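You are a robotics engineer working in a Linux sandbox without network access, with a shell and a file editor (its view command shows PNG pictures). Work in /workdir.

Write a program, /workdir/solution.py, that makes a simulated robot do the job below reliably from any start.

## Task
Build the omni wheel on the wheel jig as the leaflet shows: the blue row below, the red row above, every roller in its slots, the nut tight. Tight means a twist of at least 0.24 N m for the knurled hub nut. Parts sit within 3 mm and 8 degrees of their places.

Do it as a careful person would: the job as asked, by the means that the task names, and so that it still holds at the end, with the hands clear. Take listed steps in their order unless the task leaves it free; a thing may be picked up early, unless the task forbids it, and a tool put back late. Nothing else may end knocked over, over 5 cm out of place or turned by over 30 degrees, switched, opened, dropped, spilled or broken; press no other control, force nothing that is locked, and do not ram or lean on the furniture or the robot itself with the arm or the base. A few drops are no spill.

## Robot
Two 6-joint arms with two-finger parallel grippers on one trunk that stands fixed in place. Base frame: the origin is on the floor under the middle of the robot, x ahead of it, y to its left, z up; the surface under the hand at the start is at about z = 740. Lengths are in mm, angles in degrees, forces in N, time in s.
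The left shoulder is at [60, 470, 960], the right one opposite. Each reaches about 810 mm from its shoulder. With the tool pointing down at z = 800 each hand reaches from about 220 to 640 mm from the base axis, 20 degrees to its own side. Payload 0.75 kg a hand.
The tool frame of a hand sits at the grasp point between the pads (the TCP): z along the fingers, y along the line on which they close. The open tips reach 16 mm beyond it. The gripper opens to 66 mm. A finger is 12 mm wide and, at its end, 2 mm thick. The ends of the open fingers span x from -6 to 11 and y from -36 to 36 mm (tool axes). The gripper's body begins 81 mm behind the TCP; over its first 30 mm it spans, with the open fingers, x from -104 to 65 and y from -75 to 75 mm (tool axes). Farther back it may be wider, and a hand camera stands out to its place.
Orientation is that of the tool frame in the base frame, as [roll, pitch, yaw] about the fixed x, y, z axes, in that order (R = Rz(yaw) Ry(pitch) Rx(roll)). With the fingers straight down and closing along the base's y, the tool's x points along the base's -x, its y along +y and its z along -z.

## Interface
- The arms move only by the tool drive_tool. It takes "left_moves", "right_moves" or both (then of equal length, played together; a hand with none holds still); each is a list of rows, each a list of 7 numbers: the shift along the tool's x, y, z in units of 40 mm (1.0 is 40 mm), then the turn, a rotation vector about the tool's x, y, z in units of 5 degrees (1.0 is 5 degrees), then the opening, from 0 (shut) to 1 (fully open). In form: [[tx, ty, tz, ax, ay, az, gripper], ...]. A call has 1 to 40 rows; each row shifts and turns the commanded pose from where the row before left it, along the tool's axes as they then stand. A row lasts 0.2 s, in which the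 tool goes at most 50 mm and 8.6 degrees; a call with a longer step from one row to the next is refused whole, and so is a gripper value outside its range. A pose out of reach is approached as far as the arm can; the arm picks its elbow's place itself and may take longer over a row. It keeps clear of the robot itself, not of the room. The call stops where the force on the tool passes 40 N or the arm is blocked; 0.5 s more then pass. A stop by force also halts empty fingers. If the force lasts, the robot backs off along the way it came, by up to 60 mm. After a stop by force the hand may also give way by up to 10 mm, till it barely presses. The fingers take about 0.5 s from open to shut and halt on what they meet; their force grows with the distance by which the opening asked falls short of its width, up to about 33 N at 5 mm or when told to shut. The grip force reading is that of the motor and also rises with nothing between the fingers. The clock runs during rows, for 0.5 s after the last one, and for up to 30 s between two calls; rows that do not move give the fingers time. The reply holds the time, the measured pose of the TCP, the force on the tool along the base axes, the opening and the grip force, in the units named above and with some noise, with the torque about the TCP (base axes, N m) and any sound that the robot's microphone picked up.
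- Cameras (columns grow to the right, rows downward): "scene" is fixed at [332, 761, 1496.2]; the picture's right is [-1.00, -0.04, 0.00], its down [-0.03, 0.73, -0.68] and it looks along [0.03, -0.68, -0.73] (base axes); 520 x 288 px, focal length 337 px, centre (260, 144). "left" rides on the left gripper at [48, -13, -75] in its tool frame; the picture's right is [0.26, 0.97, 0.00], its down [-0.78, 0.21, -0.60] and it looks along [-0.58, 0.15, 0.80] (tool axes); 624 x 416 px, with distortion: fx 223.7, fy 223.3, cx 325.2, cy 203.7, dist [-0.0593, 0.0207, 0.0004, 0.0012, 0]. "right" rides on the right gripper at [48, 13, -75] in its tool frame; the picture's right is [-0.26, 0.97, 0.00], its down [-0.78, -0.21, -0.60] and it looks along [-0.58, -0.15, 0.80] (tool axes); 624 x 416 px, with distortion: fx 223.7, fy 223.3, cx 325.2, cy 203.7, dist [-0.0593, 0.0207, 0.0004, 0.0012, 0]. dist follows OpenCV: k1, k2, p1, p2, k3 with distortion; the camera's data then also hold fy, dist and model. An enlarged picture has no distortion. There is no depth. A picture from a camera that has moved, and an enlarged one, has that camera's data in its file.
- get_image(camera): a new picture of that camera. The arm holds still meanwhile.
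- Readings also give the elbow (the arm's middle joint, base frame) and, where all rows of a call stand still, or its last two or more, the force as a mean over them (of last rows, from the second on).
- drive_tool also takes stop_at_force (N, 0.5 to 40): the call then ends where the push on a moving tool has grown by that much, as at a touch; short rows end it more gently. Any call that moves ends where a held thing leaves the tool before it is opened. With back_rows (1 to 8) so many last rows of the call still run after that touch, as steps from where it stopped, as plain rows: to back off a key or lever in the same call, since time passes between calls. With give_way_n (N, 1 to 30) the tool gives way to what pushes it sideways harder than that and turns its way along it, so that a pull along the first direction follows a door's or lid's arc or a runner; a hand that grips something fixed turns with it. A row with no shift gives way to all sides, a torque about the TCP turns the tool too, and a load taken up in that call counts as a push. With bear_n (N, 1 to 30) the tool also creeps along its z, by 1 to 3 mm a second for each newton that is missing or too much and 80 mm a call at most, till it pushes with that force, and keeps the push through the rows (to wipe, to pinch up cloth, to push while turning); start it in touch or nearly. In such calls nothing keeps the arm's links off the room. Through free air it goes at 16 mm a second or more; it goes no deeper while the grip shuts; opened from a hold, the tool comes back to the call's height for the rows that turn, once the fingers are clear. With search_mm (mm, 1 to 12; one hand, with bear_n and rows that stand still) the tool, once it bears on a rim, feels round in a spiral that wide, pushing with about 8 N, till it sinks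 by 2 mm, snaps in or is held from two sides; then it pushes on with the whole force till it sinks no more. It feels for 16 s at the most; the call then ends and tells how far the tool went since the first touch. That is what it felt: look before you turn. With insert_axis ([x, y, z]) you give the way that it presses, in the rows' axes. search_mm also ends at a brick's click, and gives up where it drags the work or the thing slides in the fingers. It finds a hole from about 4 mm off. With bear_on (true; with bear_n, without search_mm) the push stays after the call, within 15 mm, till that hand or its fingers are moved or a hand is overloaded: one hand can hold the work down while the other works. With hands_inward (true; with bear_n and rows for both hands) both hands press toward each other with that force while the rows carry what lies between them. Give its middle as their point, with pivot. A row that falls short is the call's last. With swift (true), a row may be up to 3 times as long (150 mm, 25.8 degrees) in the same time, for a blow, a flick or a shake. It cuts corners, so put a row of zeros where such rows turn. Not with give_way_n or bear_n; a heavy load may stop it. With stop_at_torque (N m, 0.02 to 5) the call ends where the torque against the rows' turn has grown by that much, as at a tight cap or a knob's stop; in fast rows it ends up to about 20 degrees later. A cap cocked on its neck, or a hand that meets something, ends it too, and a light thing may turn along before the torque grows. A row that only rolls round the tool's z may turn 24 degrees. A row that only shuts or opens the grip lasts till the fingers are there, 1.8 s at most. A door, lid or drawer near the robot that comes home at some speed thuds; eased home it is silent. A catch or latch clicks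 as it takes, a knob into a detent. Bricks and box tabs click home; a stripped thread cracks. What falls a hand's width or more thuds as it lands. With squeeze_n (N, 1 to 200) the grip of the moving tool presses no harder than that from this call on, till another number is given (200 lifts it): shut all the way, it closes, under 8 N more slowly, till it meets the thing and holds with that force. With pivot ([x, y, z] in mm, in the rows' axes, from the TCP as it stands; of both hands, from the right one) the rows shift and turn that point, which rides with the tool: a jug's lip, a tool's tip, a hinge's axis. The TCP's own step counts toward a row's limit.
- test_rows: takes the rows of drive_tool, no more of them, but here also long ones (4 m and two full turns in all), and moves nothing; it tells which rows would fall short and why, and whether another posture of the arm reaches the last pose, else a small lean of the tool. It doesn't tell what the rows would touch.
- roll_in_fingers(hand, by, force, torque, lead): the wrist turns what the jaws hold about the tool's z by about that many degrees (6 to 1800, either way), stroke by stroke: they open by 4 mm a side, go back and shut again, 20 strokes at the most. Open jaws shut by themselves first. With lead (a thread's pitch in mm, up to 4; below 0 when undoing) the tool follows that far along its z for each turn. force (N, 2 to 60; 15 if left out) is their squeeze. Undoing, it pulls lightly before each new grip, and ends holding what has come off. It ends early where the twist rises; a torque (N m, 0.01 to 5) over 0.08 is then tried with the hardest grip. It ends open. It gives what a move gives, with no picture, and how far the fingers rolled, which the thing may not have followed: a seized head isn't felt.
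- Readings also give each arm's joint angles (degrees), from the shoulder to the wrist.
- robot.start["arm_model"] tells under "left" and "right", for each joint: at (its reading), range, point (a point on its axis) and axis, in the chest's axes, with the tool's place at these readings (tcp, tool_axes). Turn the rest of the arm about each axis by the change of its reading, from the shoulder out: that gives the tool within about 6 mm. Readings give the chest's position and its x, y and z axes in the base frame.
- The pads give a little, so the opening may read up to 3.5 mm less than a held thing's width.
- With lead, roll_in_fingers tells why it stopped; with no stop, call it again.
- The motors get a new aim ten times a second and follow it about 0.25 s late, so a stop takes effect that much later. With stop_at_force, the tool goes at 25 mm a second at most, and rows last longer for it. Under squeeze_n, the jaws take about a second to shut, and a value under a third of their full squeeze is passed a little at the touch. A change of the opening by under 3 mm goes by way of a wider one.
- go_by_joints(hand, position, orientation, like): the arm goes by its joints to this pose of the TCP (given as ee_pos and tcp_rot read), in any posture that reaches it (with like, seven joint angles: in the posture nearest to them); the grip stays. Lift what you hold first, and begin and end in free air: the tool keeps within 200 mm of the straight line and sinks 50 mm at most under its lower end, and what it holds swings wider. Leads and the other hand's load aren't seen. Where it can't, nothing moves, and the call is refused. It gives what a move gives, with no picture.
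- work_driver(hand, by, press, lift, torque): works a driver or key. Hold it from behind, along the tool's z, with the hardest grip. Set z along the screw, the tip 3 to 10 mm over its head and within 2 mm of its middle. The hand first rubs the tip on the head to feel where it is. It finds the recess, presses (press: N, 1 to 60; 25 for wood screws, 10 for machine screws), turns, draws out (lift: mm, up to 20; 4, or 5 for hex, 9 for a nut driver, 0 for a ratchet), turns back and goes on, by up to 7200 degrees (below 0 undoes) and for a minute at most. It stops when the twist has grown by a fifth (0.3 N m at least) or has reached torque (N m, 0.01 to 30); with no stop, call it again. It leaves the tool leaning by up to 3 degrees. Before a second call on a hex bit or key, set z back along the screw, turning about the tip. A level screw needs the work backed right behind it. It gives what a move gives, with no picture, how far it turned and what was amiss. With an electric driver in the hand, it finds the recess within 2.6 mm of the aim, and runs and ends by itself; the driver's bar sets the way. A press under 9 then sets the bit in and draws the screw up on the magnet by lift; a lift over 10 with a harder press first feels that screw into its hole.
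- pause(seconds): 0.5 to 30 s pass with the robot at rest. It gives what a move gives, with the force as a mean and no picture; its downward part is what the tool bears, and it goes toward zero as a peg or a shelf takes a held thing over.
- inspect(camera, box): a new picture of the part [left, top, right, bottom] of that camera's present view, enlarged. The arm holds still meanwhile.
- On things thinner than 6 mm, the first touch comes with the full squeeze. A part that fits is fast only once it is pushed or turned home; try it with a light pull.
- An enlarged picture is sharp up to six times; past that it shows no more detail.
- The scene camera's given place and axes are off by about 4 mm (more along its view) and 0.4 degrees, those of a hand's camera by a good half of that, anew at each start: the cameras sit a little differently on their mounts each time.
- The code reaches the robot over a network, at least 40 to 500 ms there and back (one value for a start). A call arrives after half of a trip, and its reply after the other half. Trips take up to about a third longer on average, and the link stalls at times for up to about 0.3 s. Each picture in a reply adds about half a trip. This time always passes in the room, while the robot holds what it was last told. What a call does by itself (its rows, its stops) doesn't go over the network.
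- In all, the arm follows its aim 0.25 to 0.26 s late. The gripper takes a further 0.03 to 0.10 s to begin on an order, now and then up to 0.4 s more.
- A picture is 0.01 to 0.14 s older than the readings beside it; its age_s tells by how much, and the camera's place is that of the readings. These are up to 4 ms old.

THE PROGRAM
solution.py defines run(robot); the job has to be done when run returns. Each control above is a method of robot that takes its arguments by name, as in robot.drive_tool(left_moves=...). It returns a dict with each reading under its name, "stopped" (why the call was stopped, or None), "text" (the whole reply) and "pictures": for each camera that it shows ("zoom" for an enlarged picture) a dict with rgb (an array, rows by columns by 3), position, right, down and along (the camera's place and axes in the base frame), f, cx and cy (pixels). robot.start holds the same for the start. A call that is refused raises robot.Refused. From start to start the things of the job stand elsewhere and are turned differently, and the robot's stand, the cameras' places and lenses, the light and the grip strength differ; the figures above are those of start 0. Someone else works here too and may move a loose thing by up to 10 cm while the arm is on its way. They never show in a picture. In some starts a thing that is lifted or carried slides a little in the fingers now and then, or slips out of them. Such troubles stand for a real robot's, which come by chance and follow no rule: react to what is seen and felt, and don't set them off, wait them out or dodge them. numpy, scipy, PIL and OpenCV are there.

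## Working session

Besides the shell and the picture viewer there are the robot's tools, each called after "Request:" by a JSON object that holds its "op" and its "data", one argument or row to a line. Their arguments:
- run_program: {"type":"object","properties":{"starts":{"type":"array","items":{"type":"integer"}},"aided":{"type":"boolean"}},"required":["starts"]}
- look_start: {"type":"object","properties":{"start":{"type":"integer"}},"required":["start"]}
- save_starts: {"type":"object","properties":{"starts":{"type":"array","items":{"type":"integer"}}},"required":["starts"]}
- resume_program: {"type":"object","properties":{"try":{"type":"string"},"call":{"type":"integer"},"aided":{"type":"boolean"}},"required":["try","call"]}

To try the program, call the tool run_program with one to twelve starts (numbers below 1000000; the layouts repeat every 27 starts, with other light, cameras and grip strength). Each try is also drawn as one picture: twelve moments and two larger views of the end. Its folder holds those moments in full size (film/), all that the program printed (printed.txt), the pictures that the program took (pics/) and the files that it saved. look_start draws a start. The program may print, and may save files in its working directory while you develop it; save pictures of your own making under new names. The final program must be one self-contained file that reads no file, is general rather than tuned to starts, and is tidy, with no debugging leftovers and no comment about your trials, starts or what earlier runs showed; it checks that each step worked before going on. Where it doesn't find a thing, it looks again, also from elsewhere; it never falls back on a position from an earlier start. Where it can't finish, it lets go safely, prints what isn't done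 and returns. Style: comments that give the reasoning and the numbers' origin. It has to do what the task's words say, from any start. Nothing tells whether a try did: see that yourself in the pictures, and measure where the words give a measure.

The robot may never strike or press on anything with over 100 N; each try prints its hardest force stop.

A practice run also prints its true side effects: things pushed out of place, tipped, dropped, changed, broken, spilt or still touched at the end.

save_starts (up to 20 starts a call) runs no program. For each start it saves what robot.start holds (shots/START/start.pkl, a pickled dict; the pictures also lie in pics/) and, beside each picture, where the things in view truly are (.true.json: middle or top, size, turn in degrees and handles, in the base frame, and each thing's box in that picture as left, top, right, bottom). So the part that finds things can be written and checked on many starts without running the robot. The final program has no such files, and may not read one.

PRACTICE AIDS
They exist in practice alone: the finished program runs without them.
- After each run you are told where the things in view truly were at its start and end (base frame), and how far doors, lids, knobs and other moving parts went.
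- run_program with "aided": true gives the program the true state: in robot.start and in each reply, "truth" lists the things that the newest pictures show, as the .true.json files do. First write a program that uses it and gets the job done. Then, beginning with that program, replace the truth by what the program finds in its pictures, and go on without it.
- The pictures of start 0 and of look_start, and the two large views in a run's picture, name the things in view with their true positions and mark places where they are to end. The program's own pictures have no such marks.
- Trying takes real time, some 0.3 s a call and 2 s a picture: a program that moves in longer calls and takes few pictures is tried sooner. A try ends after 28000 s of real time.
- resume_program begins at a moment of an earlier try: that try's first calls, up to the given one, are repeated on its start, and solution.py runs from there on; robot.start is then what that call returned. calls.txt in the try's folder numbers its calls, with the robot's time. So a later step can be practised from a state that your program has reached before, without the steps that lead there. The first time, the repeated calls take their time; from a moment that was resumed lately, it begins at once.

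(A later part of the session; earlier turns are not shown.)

View /tmp/m1.png

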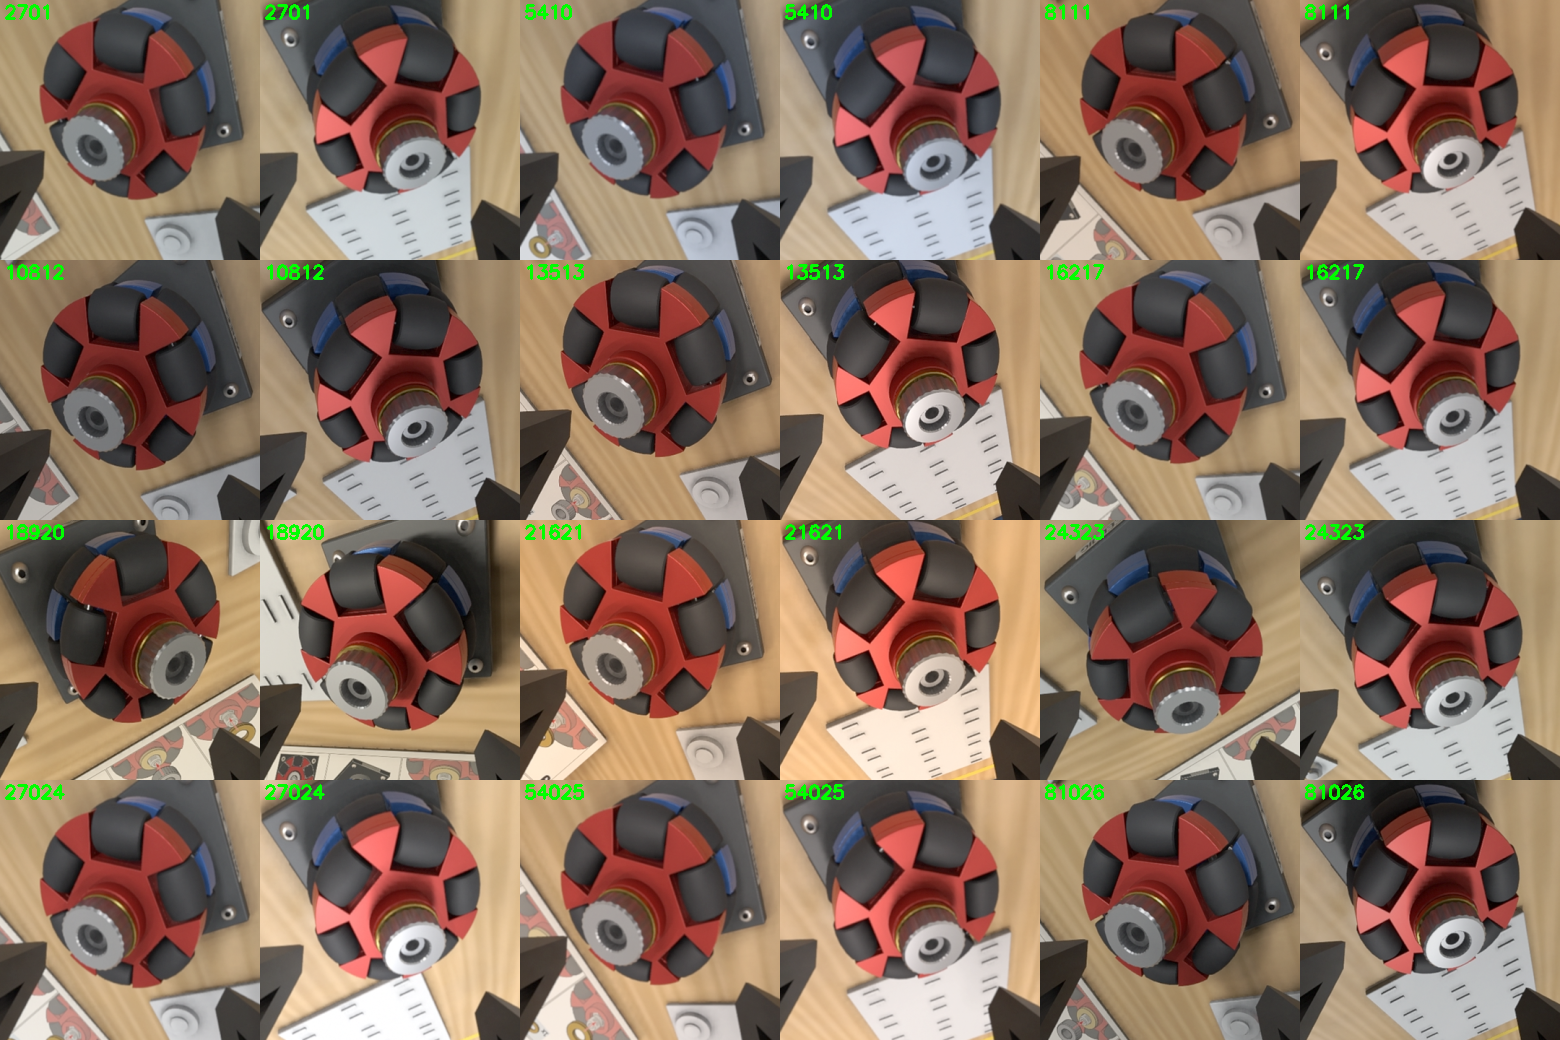

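```bash
cd /workdir && wc -l runs/036_start54025/calls.txt && grep -n -i "stop" runs/036_start54025/calls.txt | cut -c1-200 | tail; tail -170 runs/036_start54025/calls.txt | cut -c1-170; ls runs/036_start54025/pics | grep png | tail -50; cat dev/showf.py
```

```text
1622 runs/036_start54025/calls.txt
1453 2860.6 s drive_tool
1454 2862.2 s drive_tool
1455 2863.6 s drive_tool
1456 2864.9 s drive_tool
1457 2866.3 s drive_tool
1458 2867.7 s drive_tool
1459 2869.2 s drive_tool
1460 2870.7 s drive_tool
1461 2872.1 s drive_tool
1462 2873.5 s drive_tool
1463 2874.9 s drive_tool
1464 2876.4 s drive_tool
1465 2877.8 s drive_tool
1466 2879.0 s drive_tool
1467 2881.1 s drive_tool
1468 2889.9 s drive_tool
1469 2892.5 s drive_tool
1470 2893.5 s go_by_joints
1471 2893.7 s inspect
1472 2897.9 s drive_tool
1473 2898.9 s go_by_joints
1474 2899.1 s inspect
1475 2906.3 s drive_tool
1476 2907.3 s go_by_joints
1477 2907.6 s inspect
1478 2911.9 s drive_tool
1479 2912.9 s go_by_joints
1480 2913.2 s inspect
1481 2918.7 s drive_tool
1482 2919.7 s go_by_joints
1483 2920.0 s inspect
1484 2924.6 s drive_tool
1485 2925.7 s go_by_joints
1486 2927.6 s drive_tool
1487 2929.0 s drive_tool
1488 2930.2 s drive_tool
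1489 2931.4 s drive_tool
1490 2932.6 s drive_tool
1491 2935.6 s drive_tool
1492 2937.4 s drive_tool
1493 2938.7 s pause
1494 2940.2 s drive_tool
1495 2942.2 s drive_tool
1496 2943.2 s go_by_joints
1497 2946.1 s drive_tool
1498 2947.1 s go_by_joints
1499 2947.3 s inspect
1500 2951.5 s drive_tool
1501 2952.5 s go_by_joints
1502 2952.8 s inspect
1503 2959.9 s drive_tool
1504 2960.9 s go_by_joints
1505 2961.2 s inspect
1506 2965.5 s drive_tool
1507 2966.5 s go_by_joints
1508 2966.8 s inspect
1509 2972.4 s drive_tool
1510 2973.3 s go_by_joints
1511 2973.6 s inspect
1512 2977.9 s drive_tool
1513 2978.9 s go_by_joints
1514 2980.7 s drive_tool
1515 2982.1 s drive_tool
1516 2983.3 s drive_tool
1517 2984.5 s drive_tool
1518 2986.2 s drive_tool
1519 2989.5 s drive_tool
1520 2992.7 s drive_tool
1521 2995.8 s drive_tool
1522 2999.0 s drive_tool
1523 3000.2 s drive_tool
1524 3001.2 s go_by_joints
1525 3010.1 s drive_tool
1526 3011.9 s drive_tool
1527 3012.9 s drive_tool
1528 3013.9 s drive_tool
1529 3014.9 s drive_tool
1530 3015.9 s drive_tool
1531 3017.5 s drive_tool
1532 3020.7 s drive_tool
1533 3023.9 s drive_tool
1534 3027.2 s drive_tool
1535 3030.3 s drive_tool
1536 3031.6 s drive_tool
1537 3032.6 s go_by_joints
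1538 3041.4 s drive_tool
1539 3043.2 s drive_tool
1540 3044.2 s drive_tool
1541 3045.4 s drive_tool
1542 3048.6 s drive_tool
1543 3051.8 s drive_tool
1544 3055.0 s drive_tool
1545 3058.2 s drive_tool
1546 3059.4 s drive_tool
1547 3060.4 s go_by_joints
1548 3069.2 s drive_tool
1549 3071.0 s drive_tool
1550 3072.0 s drive_tool
1551 3073.1 s drive_tool
1552 3076.3 s drive_tool
1553 3079.5 s drive_tool
1554 3082.8 s drive_tool
1555 3086.0 s drive_tool
1556 3087.2 s drive_tool
1557 3088.3 s go_by_joints
1558 3097.1 s drive_tool
1559 3098.9 s drive_tool
1560 3100.0 s drive_tool
1561 3101.3 s drive_tool
1562 3104.5 s drive_tool
1563 3107.7 s drive_tool
1564 3110.8 s drive_tool
1565 3114.1 s drive_tool
1566 3115.8 s drive_tool
1567 3116.8 s go_by_joints
1568 3125.7 s drive_tool
1569 3127.5 s drive_tool
1570 3128.5 s drive_tool
1571 3129.5 s drive_tool
1572 3131.2 s drive_tool
1573 3134.3 s drive_tool
1574 3135.9 s drive_tool
1575 3137.5 s drive_tool
1576 3139.1 s drive_tool
1577 3140.7 s drive_tool
1578 3142.3 s drive_tool
1579 3143.8 s drive_tool
1580 3145.4 s drive_tool
1581 3147.0 s drive_tool
1582 3148.7 s drive_tool
1583 3150.2 s drive_tool
1584 3151.8 s drive_tool
1585 3153.1 s pause
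1586 3154.4 s pause
1587 3155.6 s drive_tool
1588 3156.9 s pause
1589 3158.2 s pause
1590 3159.4 s drive_tool
1591 3160.7 s pause
1592 3162.0 s pause
1593 3163.1 s drive_tool
1594 3165.2 s drive_tool
1595 3174.1 s drive_tool
1596 3175.8 s drive_tool
1597 3176.9 s go_by_joints
1598 3177.2 s inspect
1599 3181.3 s drive_tool
1600 3182.3 s go_by_joints
1601 3182.6 s inspect
1602 3189.6 s drive_tool
1603 3190.6 s go_by_joints
1604 3190.9 s inspect
1605 3201.2 s drive_tool
1606 3203.8 s drive_tool
1607 3204.7 s go_by_joints
1608 3205.0 s inspect
1609 3209.2 s drive_tool
1610 3210.2 s go_by_joints
1611 3210.5 s inspect
1612 3217.7 s drive_tool
1613 3218.7 s go_by_joints
1614 3219.0 s inspect
1615 3223.4 s drive_tool
1616 3224.3 s go_by_joints
1617 3224.6 s inspect
1618 3230.1 s drive_tool
1619 3231.1 s go_by_joints
1620 3231.4 s inspect
1621 3239.8 s drive_tool
1622 3240.8 s go_by_joints
710_zoom.png
718_zoom.png
726_zoom.png
729_zoom.png
732_zoom.png
735_zoom.png
738_zoom.png
741_zoom.png
744_zoom.png
747_zoom.png
750_zoom.png
752_zoom.png
763_zoom.png
768_zoom.png
783_zoom.png
786_zoom.png
789_zoom.png
795_zoom.png
797_zoom.png
810_zoom.png
814_zoom.png
829_zoom.png
831_zoom.png
843_zoom.png
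847_zoom.png
848_zoom.png
861_zoom.png
864_zoom.png
867_zoom.png
872_zoom.png
874_zoom.png
883_zoom.png
888_zoom.png
902_zoom.png
904_zoom.png
913_zoom.png
917_zoom.png
918_zoom.png
933_zoom.png
936_zoom.png
939_zoom.png
945_zoom.png
947_zoom.png
957_zoom.png
961_zoom.png
978_zoom.png
980_zoom.png
989_zoom.png
994_zoom.png
995_zoom.png
# showf.py cols scale run call... : pictures of a run without log
import sys,glob,cv2,numpy as np
def picmap(run):
    d='/workdir/runs/'+run
    C=[l.split() for l in open(d+'/calls.txt')];I=[int(c[0]) for c in C if c[3]=='inspect']
    F=sorted(glob.glob(d+'/pics/*_zoom.png'),key=lambda f:int(f.split('/')[-1].split('_')[0]))
    return dict(zip(I,F)),C
if __name__=='__main__':
    cols,sc=int(sys.argv[1]),float(sys.argv[2]);M,C=picmap(sys.argv[3]);ims=[]
    for a in sys.argv[4:]:
        n,k=(a.split('x')+['1'])[:2]
        for i in [i for i in M if i>=int(n)][:int(k)]:
            im=cv2.resize(cv2.imread(M[i]),(int(624*sc),int(416*sc)),interpolation=cv2.INTER_AREA);cv2.putText(im,str(i),(4,18),0,.6,(0,255,0),2);ims.append(im)
    ims+=[ims[0]*0]*(-len(ims)%cols)
    cv2.imwrite('/tmp/m1.png',np.vstack([np.hstack(ims[i:i+cols]) for i in range(0,len(ims),cols)]))
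```

```bash
cd /workdir && sed -n 1385,1455p runs/036_start54025/calls.txt | paste - - - ; rm -f /tmp/m1.png; python3 dev/showf.py 4 0.6 036_start54025 1395x24
```

```text
1385 2744.7 s drive_tool	1386 2745.9 s drive_tool	1387 2747.1 s drive_tool
1388 2748.5 s drive_tool	1389 2750.0 s drive_tool	1390 2751.3 s drive_tool
1391 2752.8 s drive_tool	1392 2754.1 s drive_tool	1393 2755.5 s drive_tool
1394 2756.9 s drive_tool	1395 2758.3 s drive_tool	1396 2759.9 s drive_tool
1397 2761.5 s drive_tool	1398 2763.2 s drive_tool	1399 2764.5 s drive_tool
1400 2766.1 s drive_tool	1401 2767.7 s drive_tool	1402 2769.3 s drive_tool
1403 2770.8 s drive_tool	1404 2771.9 s drive_tool	1405 2773.9 s drive_tool
1406 2777.8 s drive_tool	1407 2778.8 s go_by_joints	1408 2779.0 s inspect
1409 2783.2 s drive_tool	1410 2784.1 s go_by_joints	1411 2784.4 s inspect
1412 2791.6 s drive_tool	1413 2792.6 s go_by_joints	1414 2792.8 s inspect
1415 2797.2 s drive_tool	1416 2798.2 s go_by_joints	1417 2798.6 s inspect
1418 2804.1 s drive_tool	1419 2805.1 s go_by_joints	1420 2805.3 s inspect
1421 2814.5 s drive_tool	1422 2818.7 s drive_tool	1423 2819.7 s go_by_joints
1424 2821.5 s drive_tool	1425 2822.9 s drive_tool	1426 2824.3 s drive_tool
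1427 2825.5 s drive_tool	1428 2826.5 s drive_tool	1429 2827.5 s drive_tool
1430 2828.5 s drive_tool	1431 2830.4 s drive_tool	1432 2833.4 s drive_tool
1433 2835.8 s drive_tool	1434 2837.0 s drive_tool	1435 2838.1 s drive_tool
1436 2839.2 s drive_tool	1437 2840.4 s drive_tool	1438 2842.0 s drive_tool
1439 2843.0 s drive_tool	1440 2844.0 s drive_tool	1441 2845.3 s drive_tool
1442 2846.6 s drive_tool	1443 2847.8 s drive_tool	1444 2849.0 s drive_tool
1445 2850.2 s drive_tool	1446 2851.4 s drive_tool	1447 2852.6 s drive_tool
1448 2853.9 s drive_tool	1449 2855.1 s drive_tool	1450 2856.4 s drive_tool
1451 2857.8 s drive_tool	1452 2859.2 s drive_tool	1453 2860.6 s drive_tool
1454 2862.2 s drive_tool	1455 2863.6 s drive_tool	
```

View /tmp/m1.png

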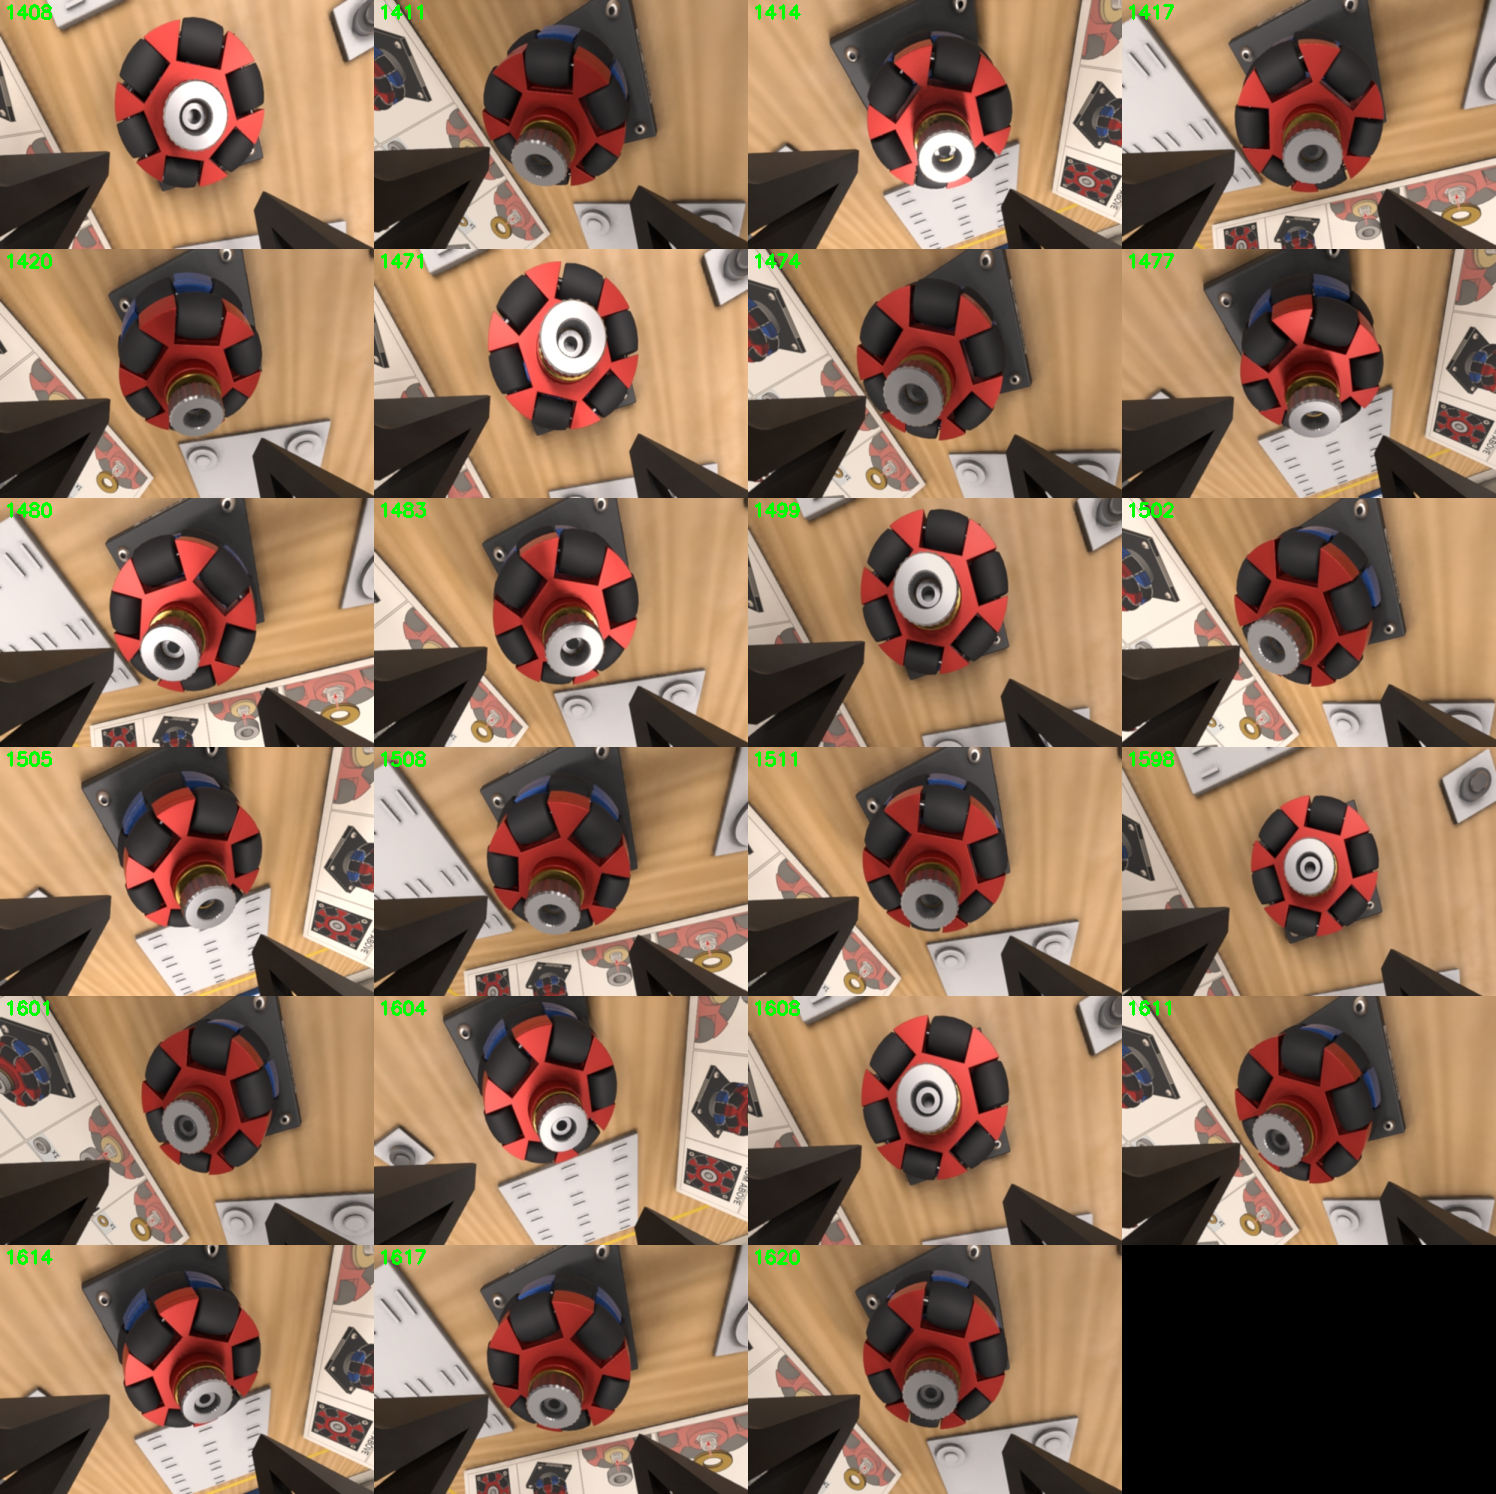

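```bash
cd /workdir && sed -n 1290,1385p runs/036_start54025/calls.txt | paste - - - - ; grep -n "missed" solution.py; grep -n "def " solution.py | tail -30; rm -f /tmp/m1.png; python3 dev/showf.py 4 0.6 036_start54025 1300x20
```

```text
1290 2528.9 s inspect	1291 2533.2 s drive_tool	1292 2534.2 s go_by_joints	1293 2534.5 s inspect
1294 2541.4 s drive_tool	1295 2542.4 s go_by_joints	1296 2542.7 s inspect	1297 2552.8 s drive_tool
1298 2559.0 s drive_tool	1299 2560.0 s go_by_joints	1300 2561.8 s drive_tool	1301 2563.2 s drive_tool
1302 2564.7 s drive_tool	1303 2565.8 s drive_tool	1304 2566.8 s drive_tool	1305 2568.5 s drive_tool
1306 2571.7 s drive_tool	1307 2574.9 s drive_tool	1308 2578.1 s drive_tool	1309 2581.3 s drive_tool
1310 2582.5 s drive_tool	1311 2583.5 s go_by_joints	1312 2592.4 s drive_tool	1313 2594.2 s drive_tool
1314 2595.2 s drive_tool	1315 2596.1 s drive_tool	1316 2597.8 s drive_tool	1317 2601.1 s drive_tool
1318 2604.2 s drive_tool	1319 2607.5 s drive_tool	1320 2610.7 s drive_tool	1321 2611.8 s drive_tool
1322 2612.8 s go_by_joints	1323 2621.6 s drive_tool	1324 2623.4 s drive_tool	1325 2624.5 s drive_tool
1326 2625.5 s drive_tool	1327 2626.6 s drive_tool	1328 2627.9 s drive_tool	1329 2629.2 s pause
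1330 2630.4 s drive_tool	1331 2632.4 s drive_tool	1332 2633.5 s go_by_joints	1333 2637.3 s drive_tool
1334 2638.3 s go_by_joints	1335 2638.6 s inspect	1336 2642.8 s drive_tool	1337 2643.8 s go_by_joints
1338 2644.1 s inspect	1339 2651.2 s drive_tool	1340 2652.2 s go_by_joints	1341 2652.5 s inspect
1342 2656.9 s drive_tool	1343 2657.9 s go_by_joints	1344 2658.2 s inspect	1345 2663.7 s drive_tool
1346 2664.7 s go_by_joints	1347 2665.0 s inspect	1348 2672.6 s drive_tool	1349 2673.6 s go_by_joints
1350 2673.9 s inspect	1351 2677.9 s drive_tool	1352 2678.9 s go_by_joints	1353 2679.2 s inspect
1354 2688.1 s drive_tool	1355 2691.9 s drive_tool	1356 2692.9 s go_by_joints	1357 2693.2 s inspect
1358 2703.2 s drive_tool	1359 2709.0 s drive_tool	1360 2710.0 s go_by_joints	1361 2711.8 s drive_tool
1362 2712.8 s drive_tool	1363 2714.2 s drive_tool	1364 2715.6 s drive_tool	1365 2716.9 s drive_tool
1366 2718.0 s drive_tool	1367 2719.7 s drive_tool	1368 2723.7 s drive_tool	1369 2725.9 s drive_tool
1370 2726.9 s drive_tool	1371 2728.1 s drive_tool	1372 2729.1 s drive_tool	1373 2730.3 s drive_tool
1374 2731.6 s drive_tool	1375 2732.8 s drive_tool	1376 2734.1 s drive_tool	1377 2735.3 s drive_tool
1378 2736.3 s drive_tool	1379 2737.5 s drive_tool	1380 2738.8 s drive_tool	1381 2739.9 s drive_tool
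1382 2741.1 s drive_tool	1383 2742.3 s drive_tool	1384 2743.5 s drive_tool	1385 2744.7 s drive_tool
1678:            raise Trouble(f"the fingers missed the {part.name}")
1898:                raise Trouble("the fingers missed the hub")
2013:                raise Trouble("the fingers missed the nut")
1623:    def feel(self, arm):
1650:    def lower(self, arm, goal, heights, across=0.8):
1657:    def pick(self, part, move):
1691:    def ending(self, arm, target, drops=False):
1696:    def put(self, arm, target, holder=None):
1734:    def insert(self, arm, name, aimed, entry):
1755:    def let_go(self, arm):
1762:    def tip_over(self, arm, tool):
1771:    def back_off(self):
1789:    def recover(self, trouble):
1795:    def carry(self, part, holder, seat, failures):
1838:    def easiest(self, part, relief):
1842:    def clear_jig(self):
1844:        def in_the_way(part):
1856:    def choose(self, parts, seat):
1861:        def cost(part):
1868:    def reach_for(self, arm, tool, width):
1876:    def shift_wheel(self, targets):
1913:    def stands(self):
1920:    def level_wheel(self):
1926:    def free(self, part):
1935:    def mount(self, name, holder, seat):
1963:    def check_row(self, disc):
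1975:    def turn_nut(self, arm, tool, first, last, gap):
1993:    def screw_down(self, nut, hub):
2003:        def tool(angle, rise=0):
2027:    def tighten(self):
2049:    def build(self):
2070:    def withdraw(self):
2080:def run(robot):
```

View /tmp/m1.png

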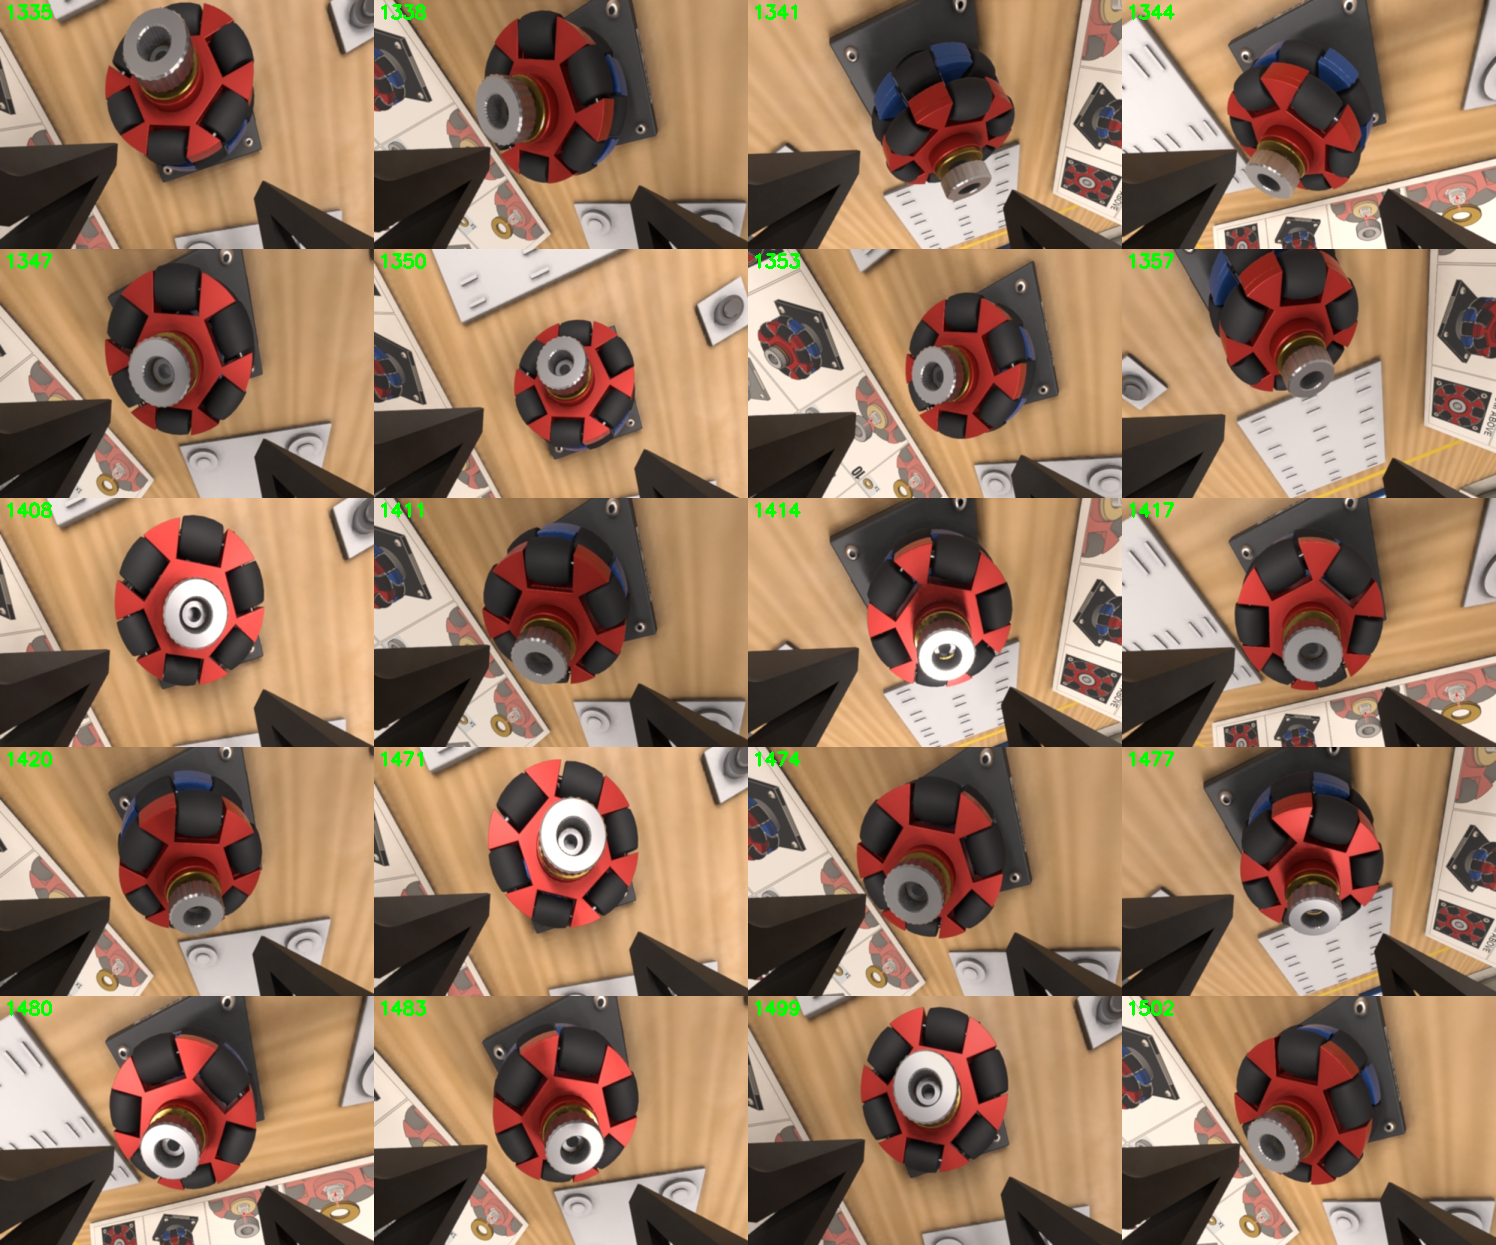

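```bash
cd /workdir && sed -n 1765,1795p solution.py && sed -n 1866,1935p solution.py && sed -n 1972,2094p solution.py; rm -f /tmp/m1.png; python3 dev/showf.py 4 0.6 036_start54025 1262x12
```

```text
        arm.follow([arm.joints(shift(z=rise) @ tool) for rise in (35, 18, 2)], 0.3)
        self.held.pose, self.held = retreat(tool, 30) @ inv(self.grasp), None
        arm.grip(OPEN)
        arm.follow([arm.joints(retreat(tool, distance)) for distance in np.linspace(0, RETREAT, 5)[1:]], 0.2)
        arm.follow([arm.joints(shift(z=rise) @ retreat(tool, RETREAT)) for rise in (30, 60)], 0.6)

    def back_off(self):
        """After a trouble: set down what the hand may still hold, and get it into free air."""
        arm = self.working
        for last in (False, False, True):
            try:
                arm.pause()
                spots = self.held and arm.width > 10 and rests(self.arms, self.held, self.future(), self.bare)
                if spots and not last:
                    arm.rise(np.clip(self.relief().depth(apply(arm.pose, [TIP]), 12), 0, 70) + 25)
                    arm.start_at(arm.aim)
                    self.put(arm, min(spots, key=lambda spot: self.ending(arm, shift(z=4) @ spot)[0]))
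                else:
                    self.let_go(arm)
                    arm.start_at(arm.aim)
                return
            except Trouble as trouble:
                print(f"While backing off: {trouble}.")

    def recover(self, trouble):
        print(f"Looking again: {trouble}.")
        self.back_off()
        if self.working.reply["time"] > PATIENCE:
            raise Trouble("the job has taken too long")

    def carry(self, part, holder, seat, failures):
        return min(parts, key=cost)

    def reach_for(self, arm, tool, width):
        """Bring the open fingers round something of this width on top of the wheel."""
        self.travel(arm, arm.above(tool, 45))
        arm.opening = width + WIDE_GAP
        arm.follow([arm.above(tool, rise) for rise in (30, 16)], 0.3)
        arm.settle(1.5)
        self.lower(arm, tool, (10, 4))

    def shift_wheel(self, targets):
        """Lift the wheel by its top, and set it down with its hub at the easiest of these poses."""
        hub, wheel = self.the("hub"), [thing for thing in self.things if thing.mounted]
        nuts = [thing for thing in wheel if thing.name == "nut"]
        width, height = (33.4, (inv(hub.pose) @ nuts[0].pose)[2, 3] + 4) if nuts else (16, 65)    # the nut or the stud
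        ways = np.concatenate([symmetries("nut") @ pinch(height, lean) for lean in range(-54, 55, 6)])
        start, fingers, choices = hub.pose, finger_points(width + WIDE_GAP), []
        for arm, target in itertools.product(self.arms, targets):
            self.move_wheel(target @ inv(start))
            costs = (strain(arm, start @ ways, fingers, self.relief(*wheel))
                     + strain(arm, target @ ways, fingers, self.relief(hub, *nuts)))
            choices.append((costs.min(), arm, ways[costs.argmin()], target))
            self.move_wheel(start @ inv(target))
        cost, arm, self.grasp, target = min(choices, key=lambda choice: choice[0])
        try:
            if cost >= FAR:
                raise Trouble("no hand can get at the hub")
            self.reach_for(arm, start @ self.grasp, width)
            arm.creep(start @ self.grasp)
            arm.settle(1, 1.2)
            arm.grip(0)
            if abs(arm.width - width) > 4:
                raise Trouble("the fingers missed the hub")
            near = norm(between(start, target)[:3]) < RIM
            steps = np.outer(np.linspace(0.2, 1, 5), between(start, shift(z=8) @ (target if near else start)))
            arm.follow([arm.joints(nudge(start, step) @ self.grasp) for step in steps], 0.3)
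            self.move_wheel(target @ inv(start))
            if not near:        # The wheel hangs 65 mm below the fingertips.
                arm.rise(50)
                self.travel(arm, arm.above(target @ self.grasp, 60), TABLE + 140)
            arm.follow([arm.above(target @ self.grasp, rise) for rise in (35, 22)], 0.3)
            self.insert(arm, "hub", target, 6)
            self.let_go(arm)
        except Trouble as trouble:
            self.recover(trouble)
        self.inspect_wheel()

    def stands(self):
        """Whether the wheel is upright and down in its socket."""
        if not self.top():
            return True
        miss = between(self.socket(), self.the("hub").pose)
        return self.top().pose[2, 2] > np.cos(np.radians(2.5)) and norm(miss[:2]) < RIM and miss[2] < 3

    def level_wheel(self):
        """A light push on the rim can wedge the hub askew in its socket: lift it and set it in anew."""
        for _ in range(3):
            if not self.stands():
                self.shift_wheel([self.socket()])

    def free(self, part):
        """Fetch a part from under the wheel or from close behind it. The wheel stands on the table meanwhile."""
        socket = self.socket()
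        spots = rests(self.arms, self.top(), self.future(), self.bare)[::3]
        self.shift_wheel([shift(*(spot - socket)[:3, 3]) @ socket for spot in spots])
        self.carry(part, None, None, 0)
        self.clear_jig()
        self.level_wheel()

    def mount(self, name, holder, seat):
        for pocket in POCKETS:
            self.mount("roller", disc, pocket)

    def turn_nut(self, arm, tool, first, last, gap):
        """One stroke from one angle to another, with the nut `gap` above the washer. Gives the angle reached.

        The twist rises over the last 70 degrees or so. Fingers that slip on the knurl roll the nut
        sideways and would tip the wheel, so the steps get short and end where the twist rises no more.
        """
        angle, peak = first, (-1, first)
        while angle < last and self.twist < AIMED_TWIST and (self.twist < BEARING or angle - peak[1] < 20):
            step = min(5 if self.twist > BEARING else 15 if gap - angle * PITCH / 360 < 1.5 else 60, last - angle)
            arm.follow(arm.joints(tool(np.linspace(angle, angle + step, int(step / 6) + 2)[1:])))
            angle, twists = angle + step, [arm.twist]
            while len(twists) < 3 and np.mean(twists) > max(self.twist, BEARING):
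                arm.pause()
                twists.append(arm.twist)
            peak = max(peak, (np.mean(twists), angle))
            self.twist = max(self.twist, peak[0])
        return angle

    def screw_down(self, nut, hub):
        """Run the nut down and tighten it, stroke by stroke, with the hardest grip."""
        seat = shift(*nut.pose[:2, 3], (hub.pose @ STACK["nut"])[2, 3] - THREAD)
        strokes = {arm: best_stroke(arm, seat, self.relief(nut)) for arm in self.arms}
        arm = min(strokes, key=lambda arm: strokes[arm][0])
        cost, grasp, span = strokes[arm]
        if cost >= FAR:
            raise Trouble("no hand can turn the nut")
        gap, width, tries = nut.pose[2, 3] - seat[2, 3], HOLDS["nut"][0], 0

        def tool(angle, rise=0):
            return shift(z=max(gap, 0) + rise) @ seat @ rz(-angle) @ grasp

        self.reach_for(arm, tool(0), width)
        # The thread may take a turn or two to catch.
        while gap > -4 * PITCH:
            arm.creep(tool(8 * (tries % 4)))
            arm.settle(1.2, 1.5)
            arm.grip(0)
            if abs(arm.width - width) > 4:
                raise Trouble("the fingers missed the nut")
            angle = self.turn_nut(arm, tool, 8 * (tries % 4), span, gap)
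            gap -= angle * PITCH / 360
            tries += self.twist > BEARING
            if self.twist > AIMED_TWIST or tries == 8 or tries >= 4 and self.twist > (TIGHT + AIMED_TWIST) / 2:
                break
            # Each new try on the tight nut meets the knurl at another angle.
            arm.grip(width + WIDE_GAP)
            arm.start_at(arm.aim)
            back = arm.joints(tool(np.linspace(angle, 8 * (tries % 4), int(angle / 12) + 2), 9))
            arm.follow([*back, arm.above(tool(8 * (tries % 4)), 4)])
        nut.pose = shift(z=max(gap, 0) if self.twist > BEARING else THREAD) @ seat
        self.let_go(arm)

    def tighten(self):
        """Done is a nut that has taken the twist and is seen down on the washer: a cocked one would resist as well."""
        hub = self.the("hub")
        for _ in range(3):
            if self.lack("nut") or norm(apply(inv(hub.pose), self.the("nut").middle)[:2]) > 4:
                self.mount("nut", hub, STACK["nut"])
            nut = self.the("nut")
            nut.mounted = True
            try:
                self.level_wheel()
                self.screw_down(nut, hub)
            except Trouble as trouble:
                self.recover(trouble)
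                self.inspect_wheel()
            if not self.examine(nut):
                self.things.remove(nut)
                self.search("nut", hub.middle)
            elif sits(nut, hub.pose @ STACK["nut"] @ shift(z=-THREAD)) and self.twist > TIGHT:
                return
            self.twist = 0
        raise Trouble("the nut does not get tight")

    def build(self):
        """Do what is left of the job."""
        if len(self.steps) == len(STEPS):
            for arm in self.arms:
                arm.begin()
            self.survey()
            self.inspect_jig()
        while self.steps:
            name, holder, seat = self.steps[0]
            if name == "hub" and self.lack("roller"):      # it may lie on the jig
                self.search("roller", self.the("jig").middle)
            if name in ("hub", "blue disc"):
                self.clear_jig()
            self.mount(name, self.the(holder), seat)
            del self.steps[0]
        self.tighten()
        self.inspect_wheel()
        self.level_wheel()
        if not self.stands():
            raise Trouble("the wheel stands askew in the jig's socket")

    def withdraw(self):
        """Leave the hands clear of the wheel."""
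        for _ in range(3):
            try:
                self.travel(self.working, PARKED, TABLE + 120)
                return
            except Trouble:
                self.back_off()


def run(robot):
    job = Job(robot)
    for _ in range(3):      # each attempt goes on from where the last one got
        try:
            job.build()
            job.withdraw()
            print(f"The wheel is built; the nut took a twist of {job.twist:.2f} N m.")
            return
        except Exception as trouble:        # whatever has gone wrong, the hand must let go safely
            print(f"Held up: {trouble}.")
            if job.working:
                job.back_off()
                job.withdraw()
    left = [name for name, _, _ in job.steps] + ["tightening the nut"] * bool(job.twist < TIGHT)
    print(f"Not done: {', '.join(left) or 'seeing that the wheel stands upright on the jig'}.")
```

View /tmp/m1.png

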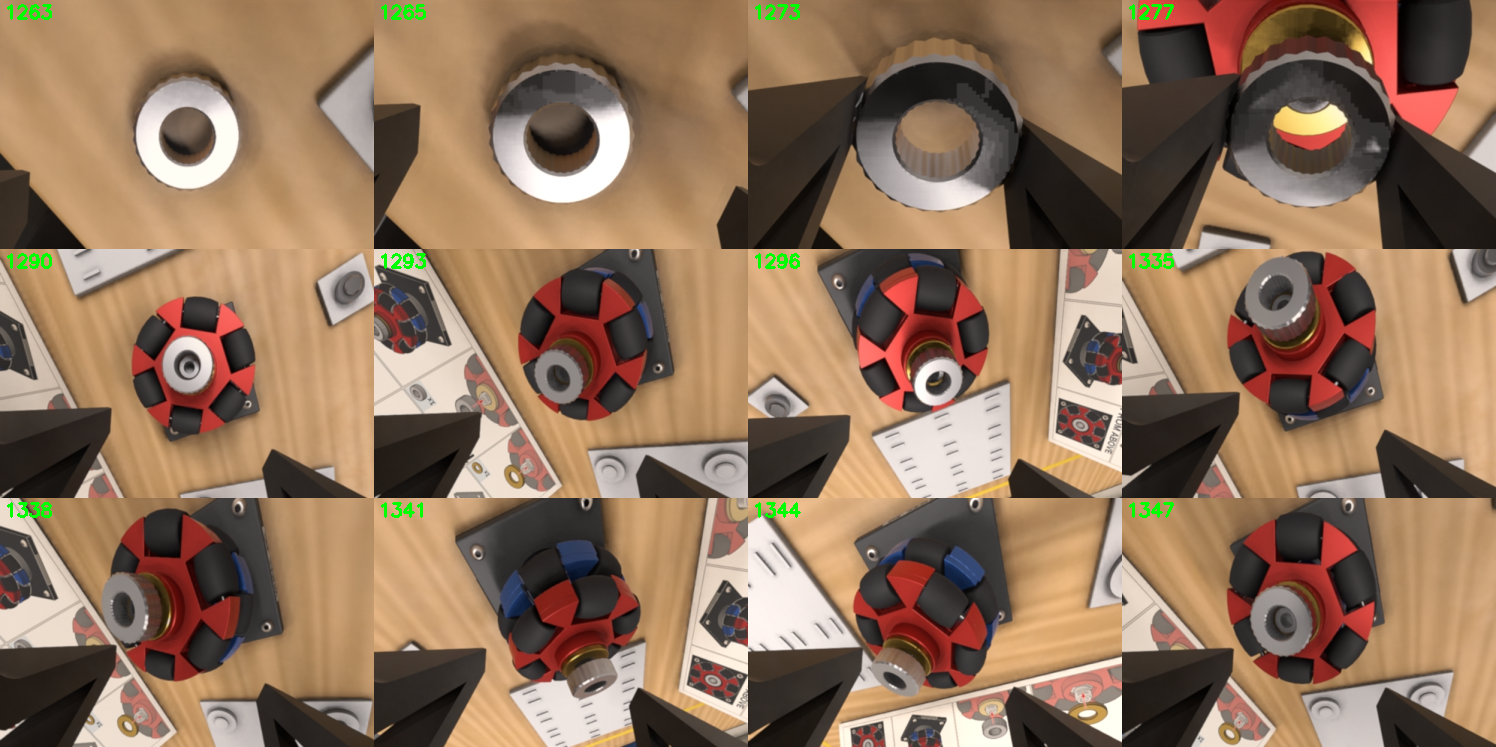

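View /workdir/runs/036_start54025/film.png

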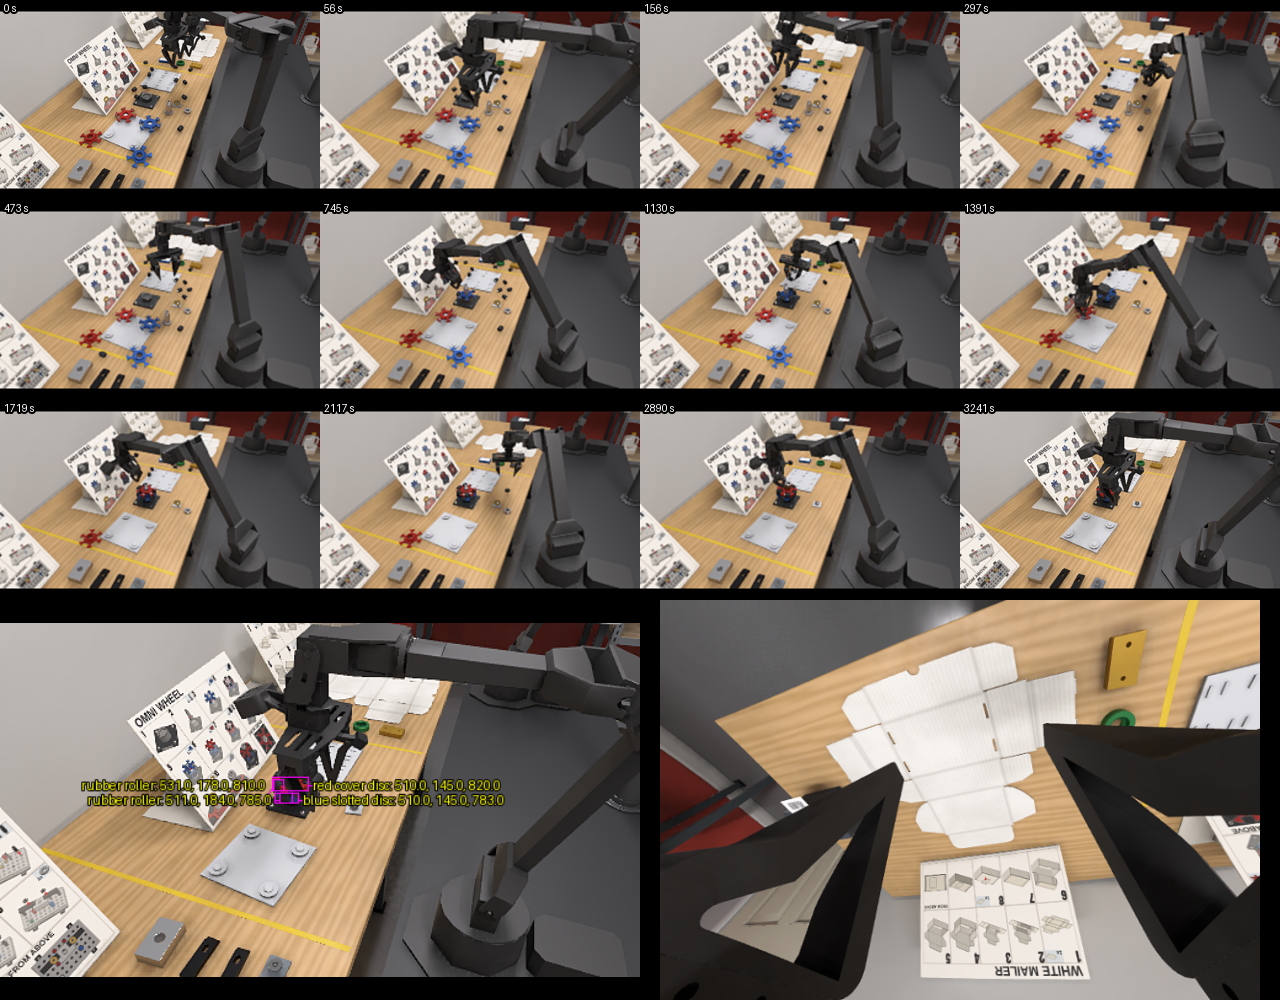

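```bash
cd /workdir && cmp solution.py dev/final_v8.py && cmp solution.py runs/036_start54025/solution.py && cmp solution.py runs/035_start34/solution.py && echo "file = the one tried"; python3 -m py_compile solution.py && echo compiles; grep -n -i -E "open\(|truth|pickle|imwrite|imread|np\.load|np\.save|start [0-9]|trial|debug|TODO" solution.py; grep -n -E "^(import|from) " solution.py; cat runs/035_start*/printed.txt runs/036_start*/printed.txt | sed 's/[0-9]\.[0-9]* N m/X N m/' | sort | uniq -c | sort -rn; cat runs/035_start*/printed.txt runs/036_start*/printed.txt | grep -o "0\.[0-9]* N m" | sort | sed -n '1p;$p'
```

```text
file = the one tried
compiles
776:    shifts, origin, trials = box(steps, steps, rises), thing.pose, []
780:        trials.append((scores.max(), shift(*shifts[scores.argmax()]) @ thing.pose))
781:    score, thing.pose = max(trials, key=lambda trial: trial[0])
963:    trials, found, wheel = [], [], [other for other in others if other.mounted]
971:                trials.append(thing)
972:    for trial in distinct(trials, 9)[:2 * count + 8]:
975:            leans += [-25, 25] * (not lies_flat(trial, others)) + [90, -52, 52] * (count < 4)
976:        best = best_views(views, trial.middle, 10)
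978:            thing = refine(trial, lean, best, others)
988:def refine(trial, lean, views, others):
989:    """A thing fitted to the views, starting from a trial that is tipped by `lean`."""
990:    thing = Thing(trial.name, trial.pose @ ry(lean))
993:    if lean or not lies_flat(trial, others):
1568:            trials = [Thing(top.name, pose) for pose in poses]
1569:            fit = max(trials, key=lambda trial: seek(trial, views, (), 4, (-2, 0, 2, 4), np.outer(turns, UP), 2))
13:import itertools
15:import cv2
16:import numpy as np
17:from scipy.linalg import block_diag
18:from scipy.spatial import ConvexHull
19:from scipy.spatial.transform import Rotation
     24 The wheel is built; the nut took a twist of X N m.
      6 Looking again: the roller is not in its seat.
      4 Looking again: the roller is not where it was.
      2 Looking again: the hub is not where it was.
      1 While backing off: the roller has turned in the fingers.
      1 Looking again: the roller has shifted in the fingers.
      1 Looking again: the red disc has shifted in the fingers.
      1 Looking again: the fingers missed the nut.
      1 Looking again: the blue disc has shifted in the fingers.
      1 Looking again: the blue cover is not in its seat.
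      1 Looking again: stopped in row 6 (left hand): the held thing left the tool; the commanded pose is now the measured one.
      1 Looking again: stopped in row 6 (left hand): the force on the tool passed its limit at 40 N (the readings are from after the stop); the commanded pose is now the measured one.
      1 Looking again: stopped in row 18 (left hand): the held thing left the tool; the commanded pose is now the measured one.
0.36 N m
0.52 N m
```

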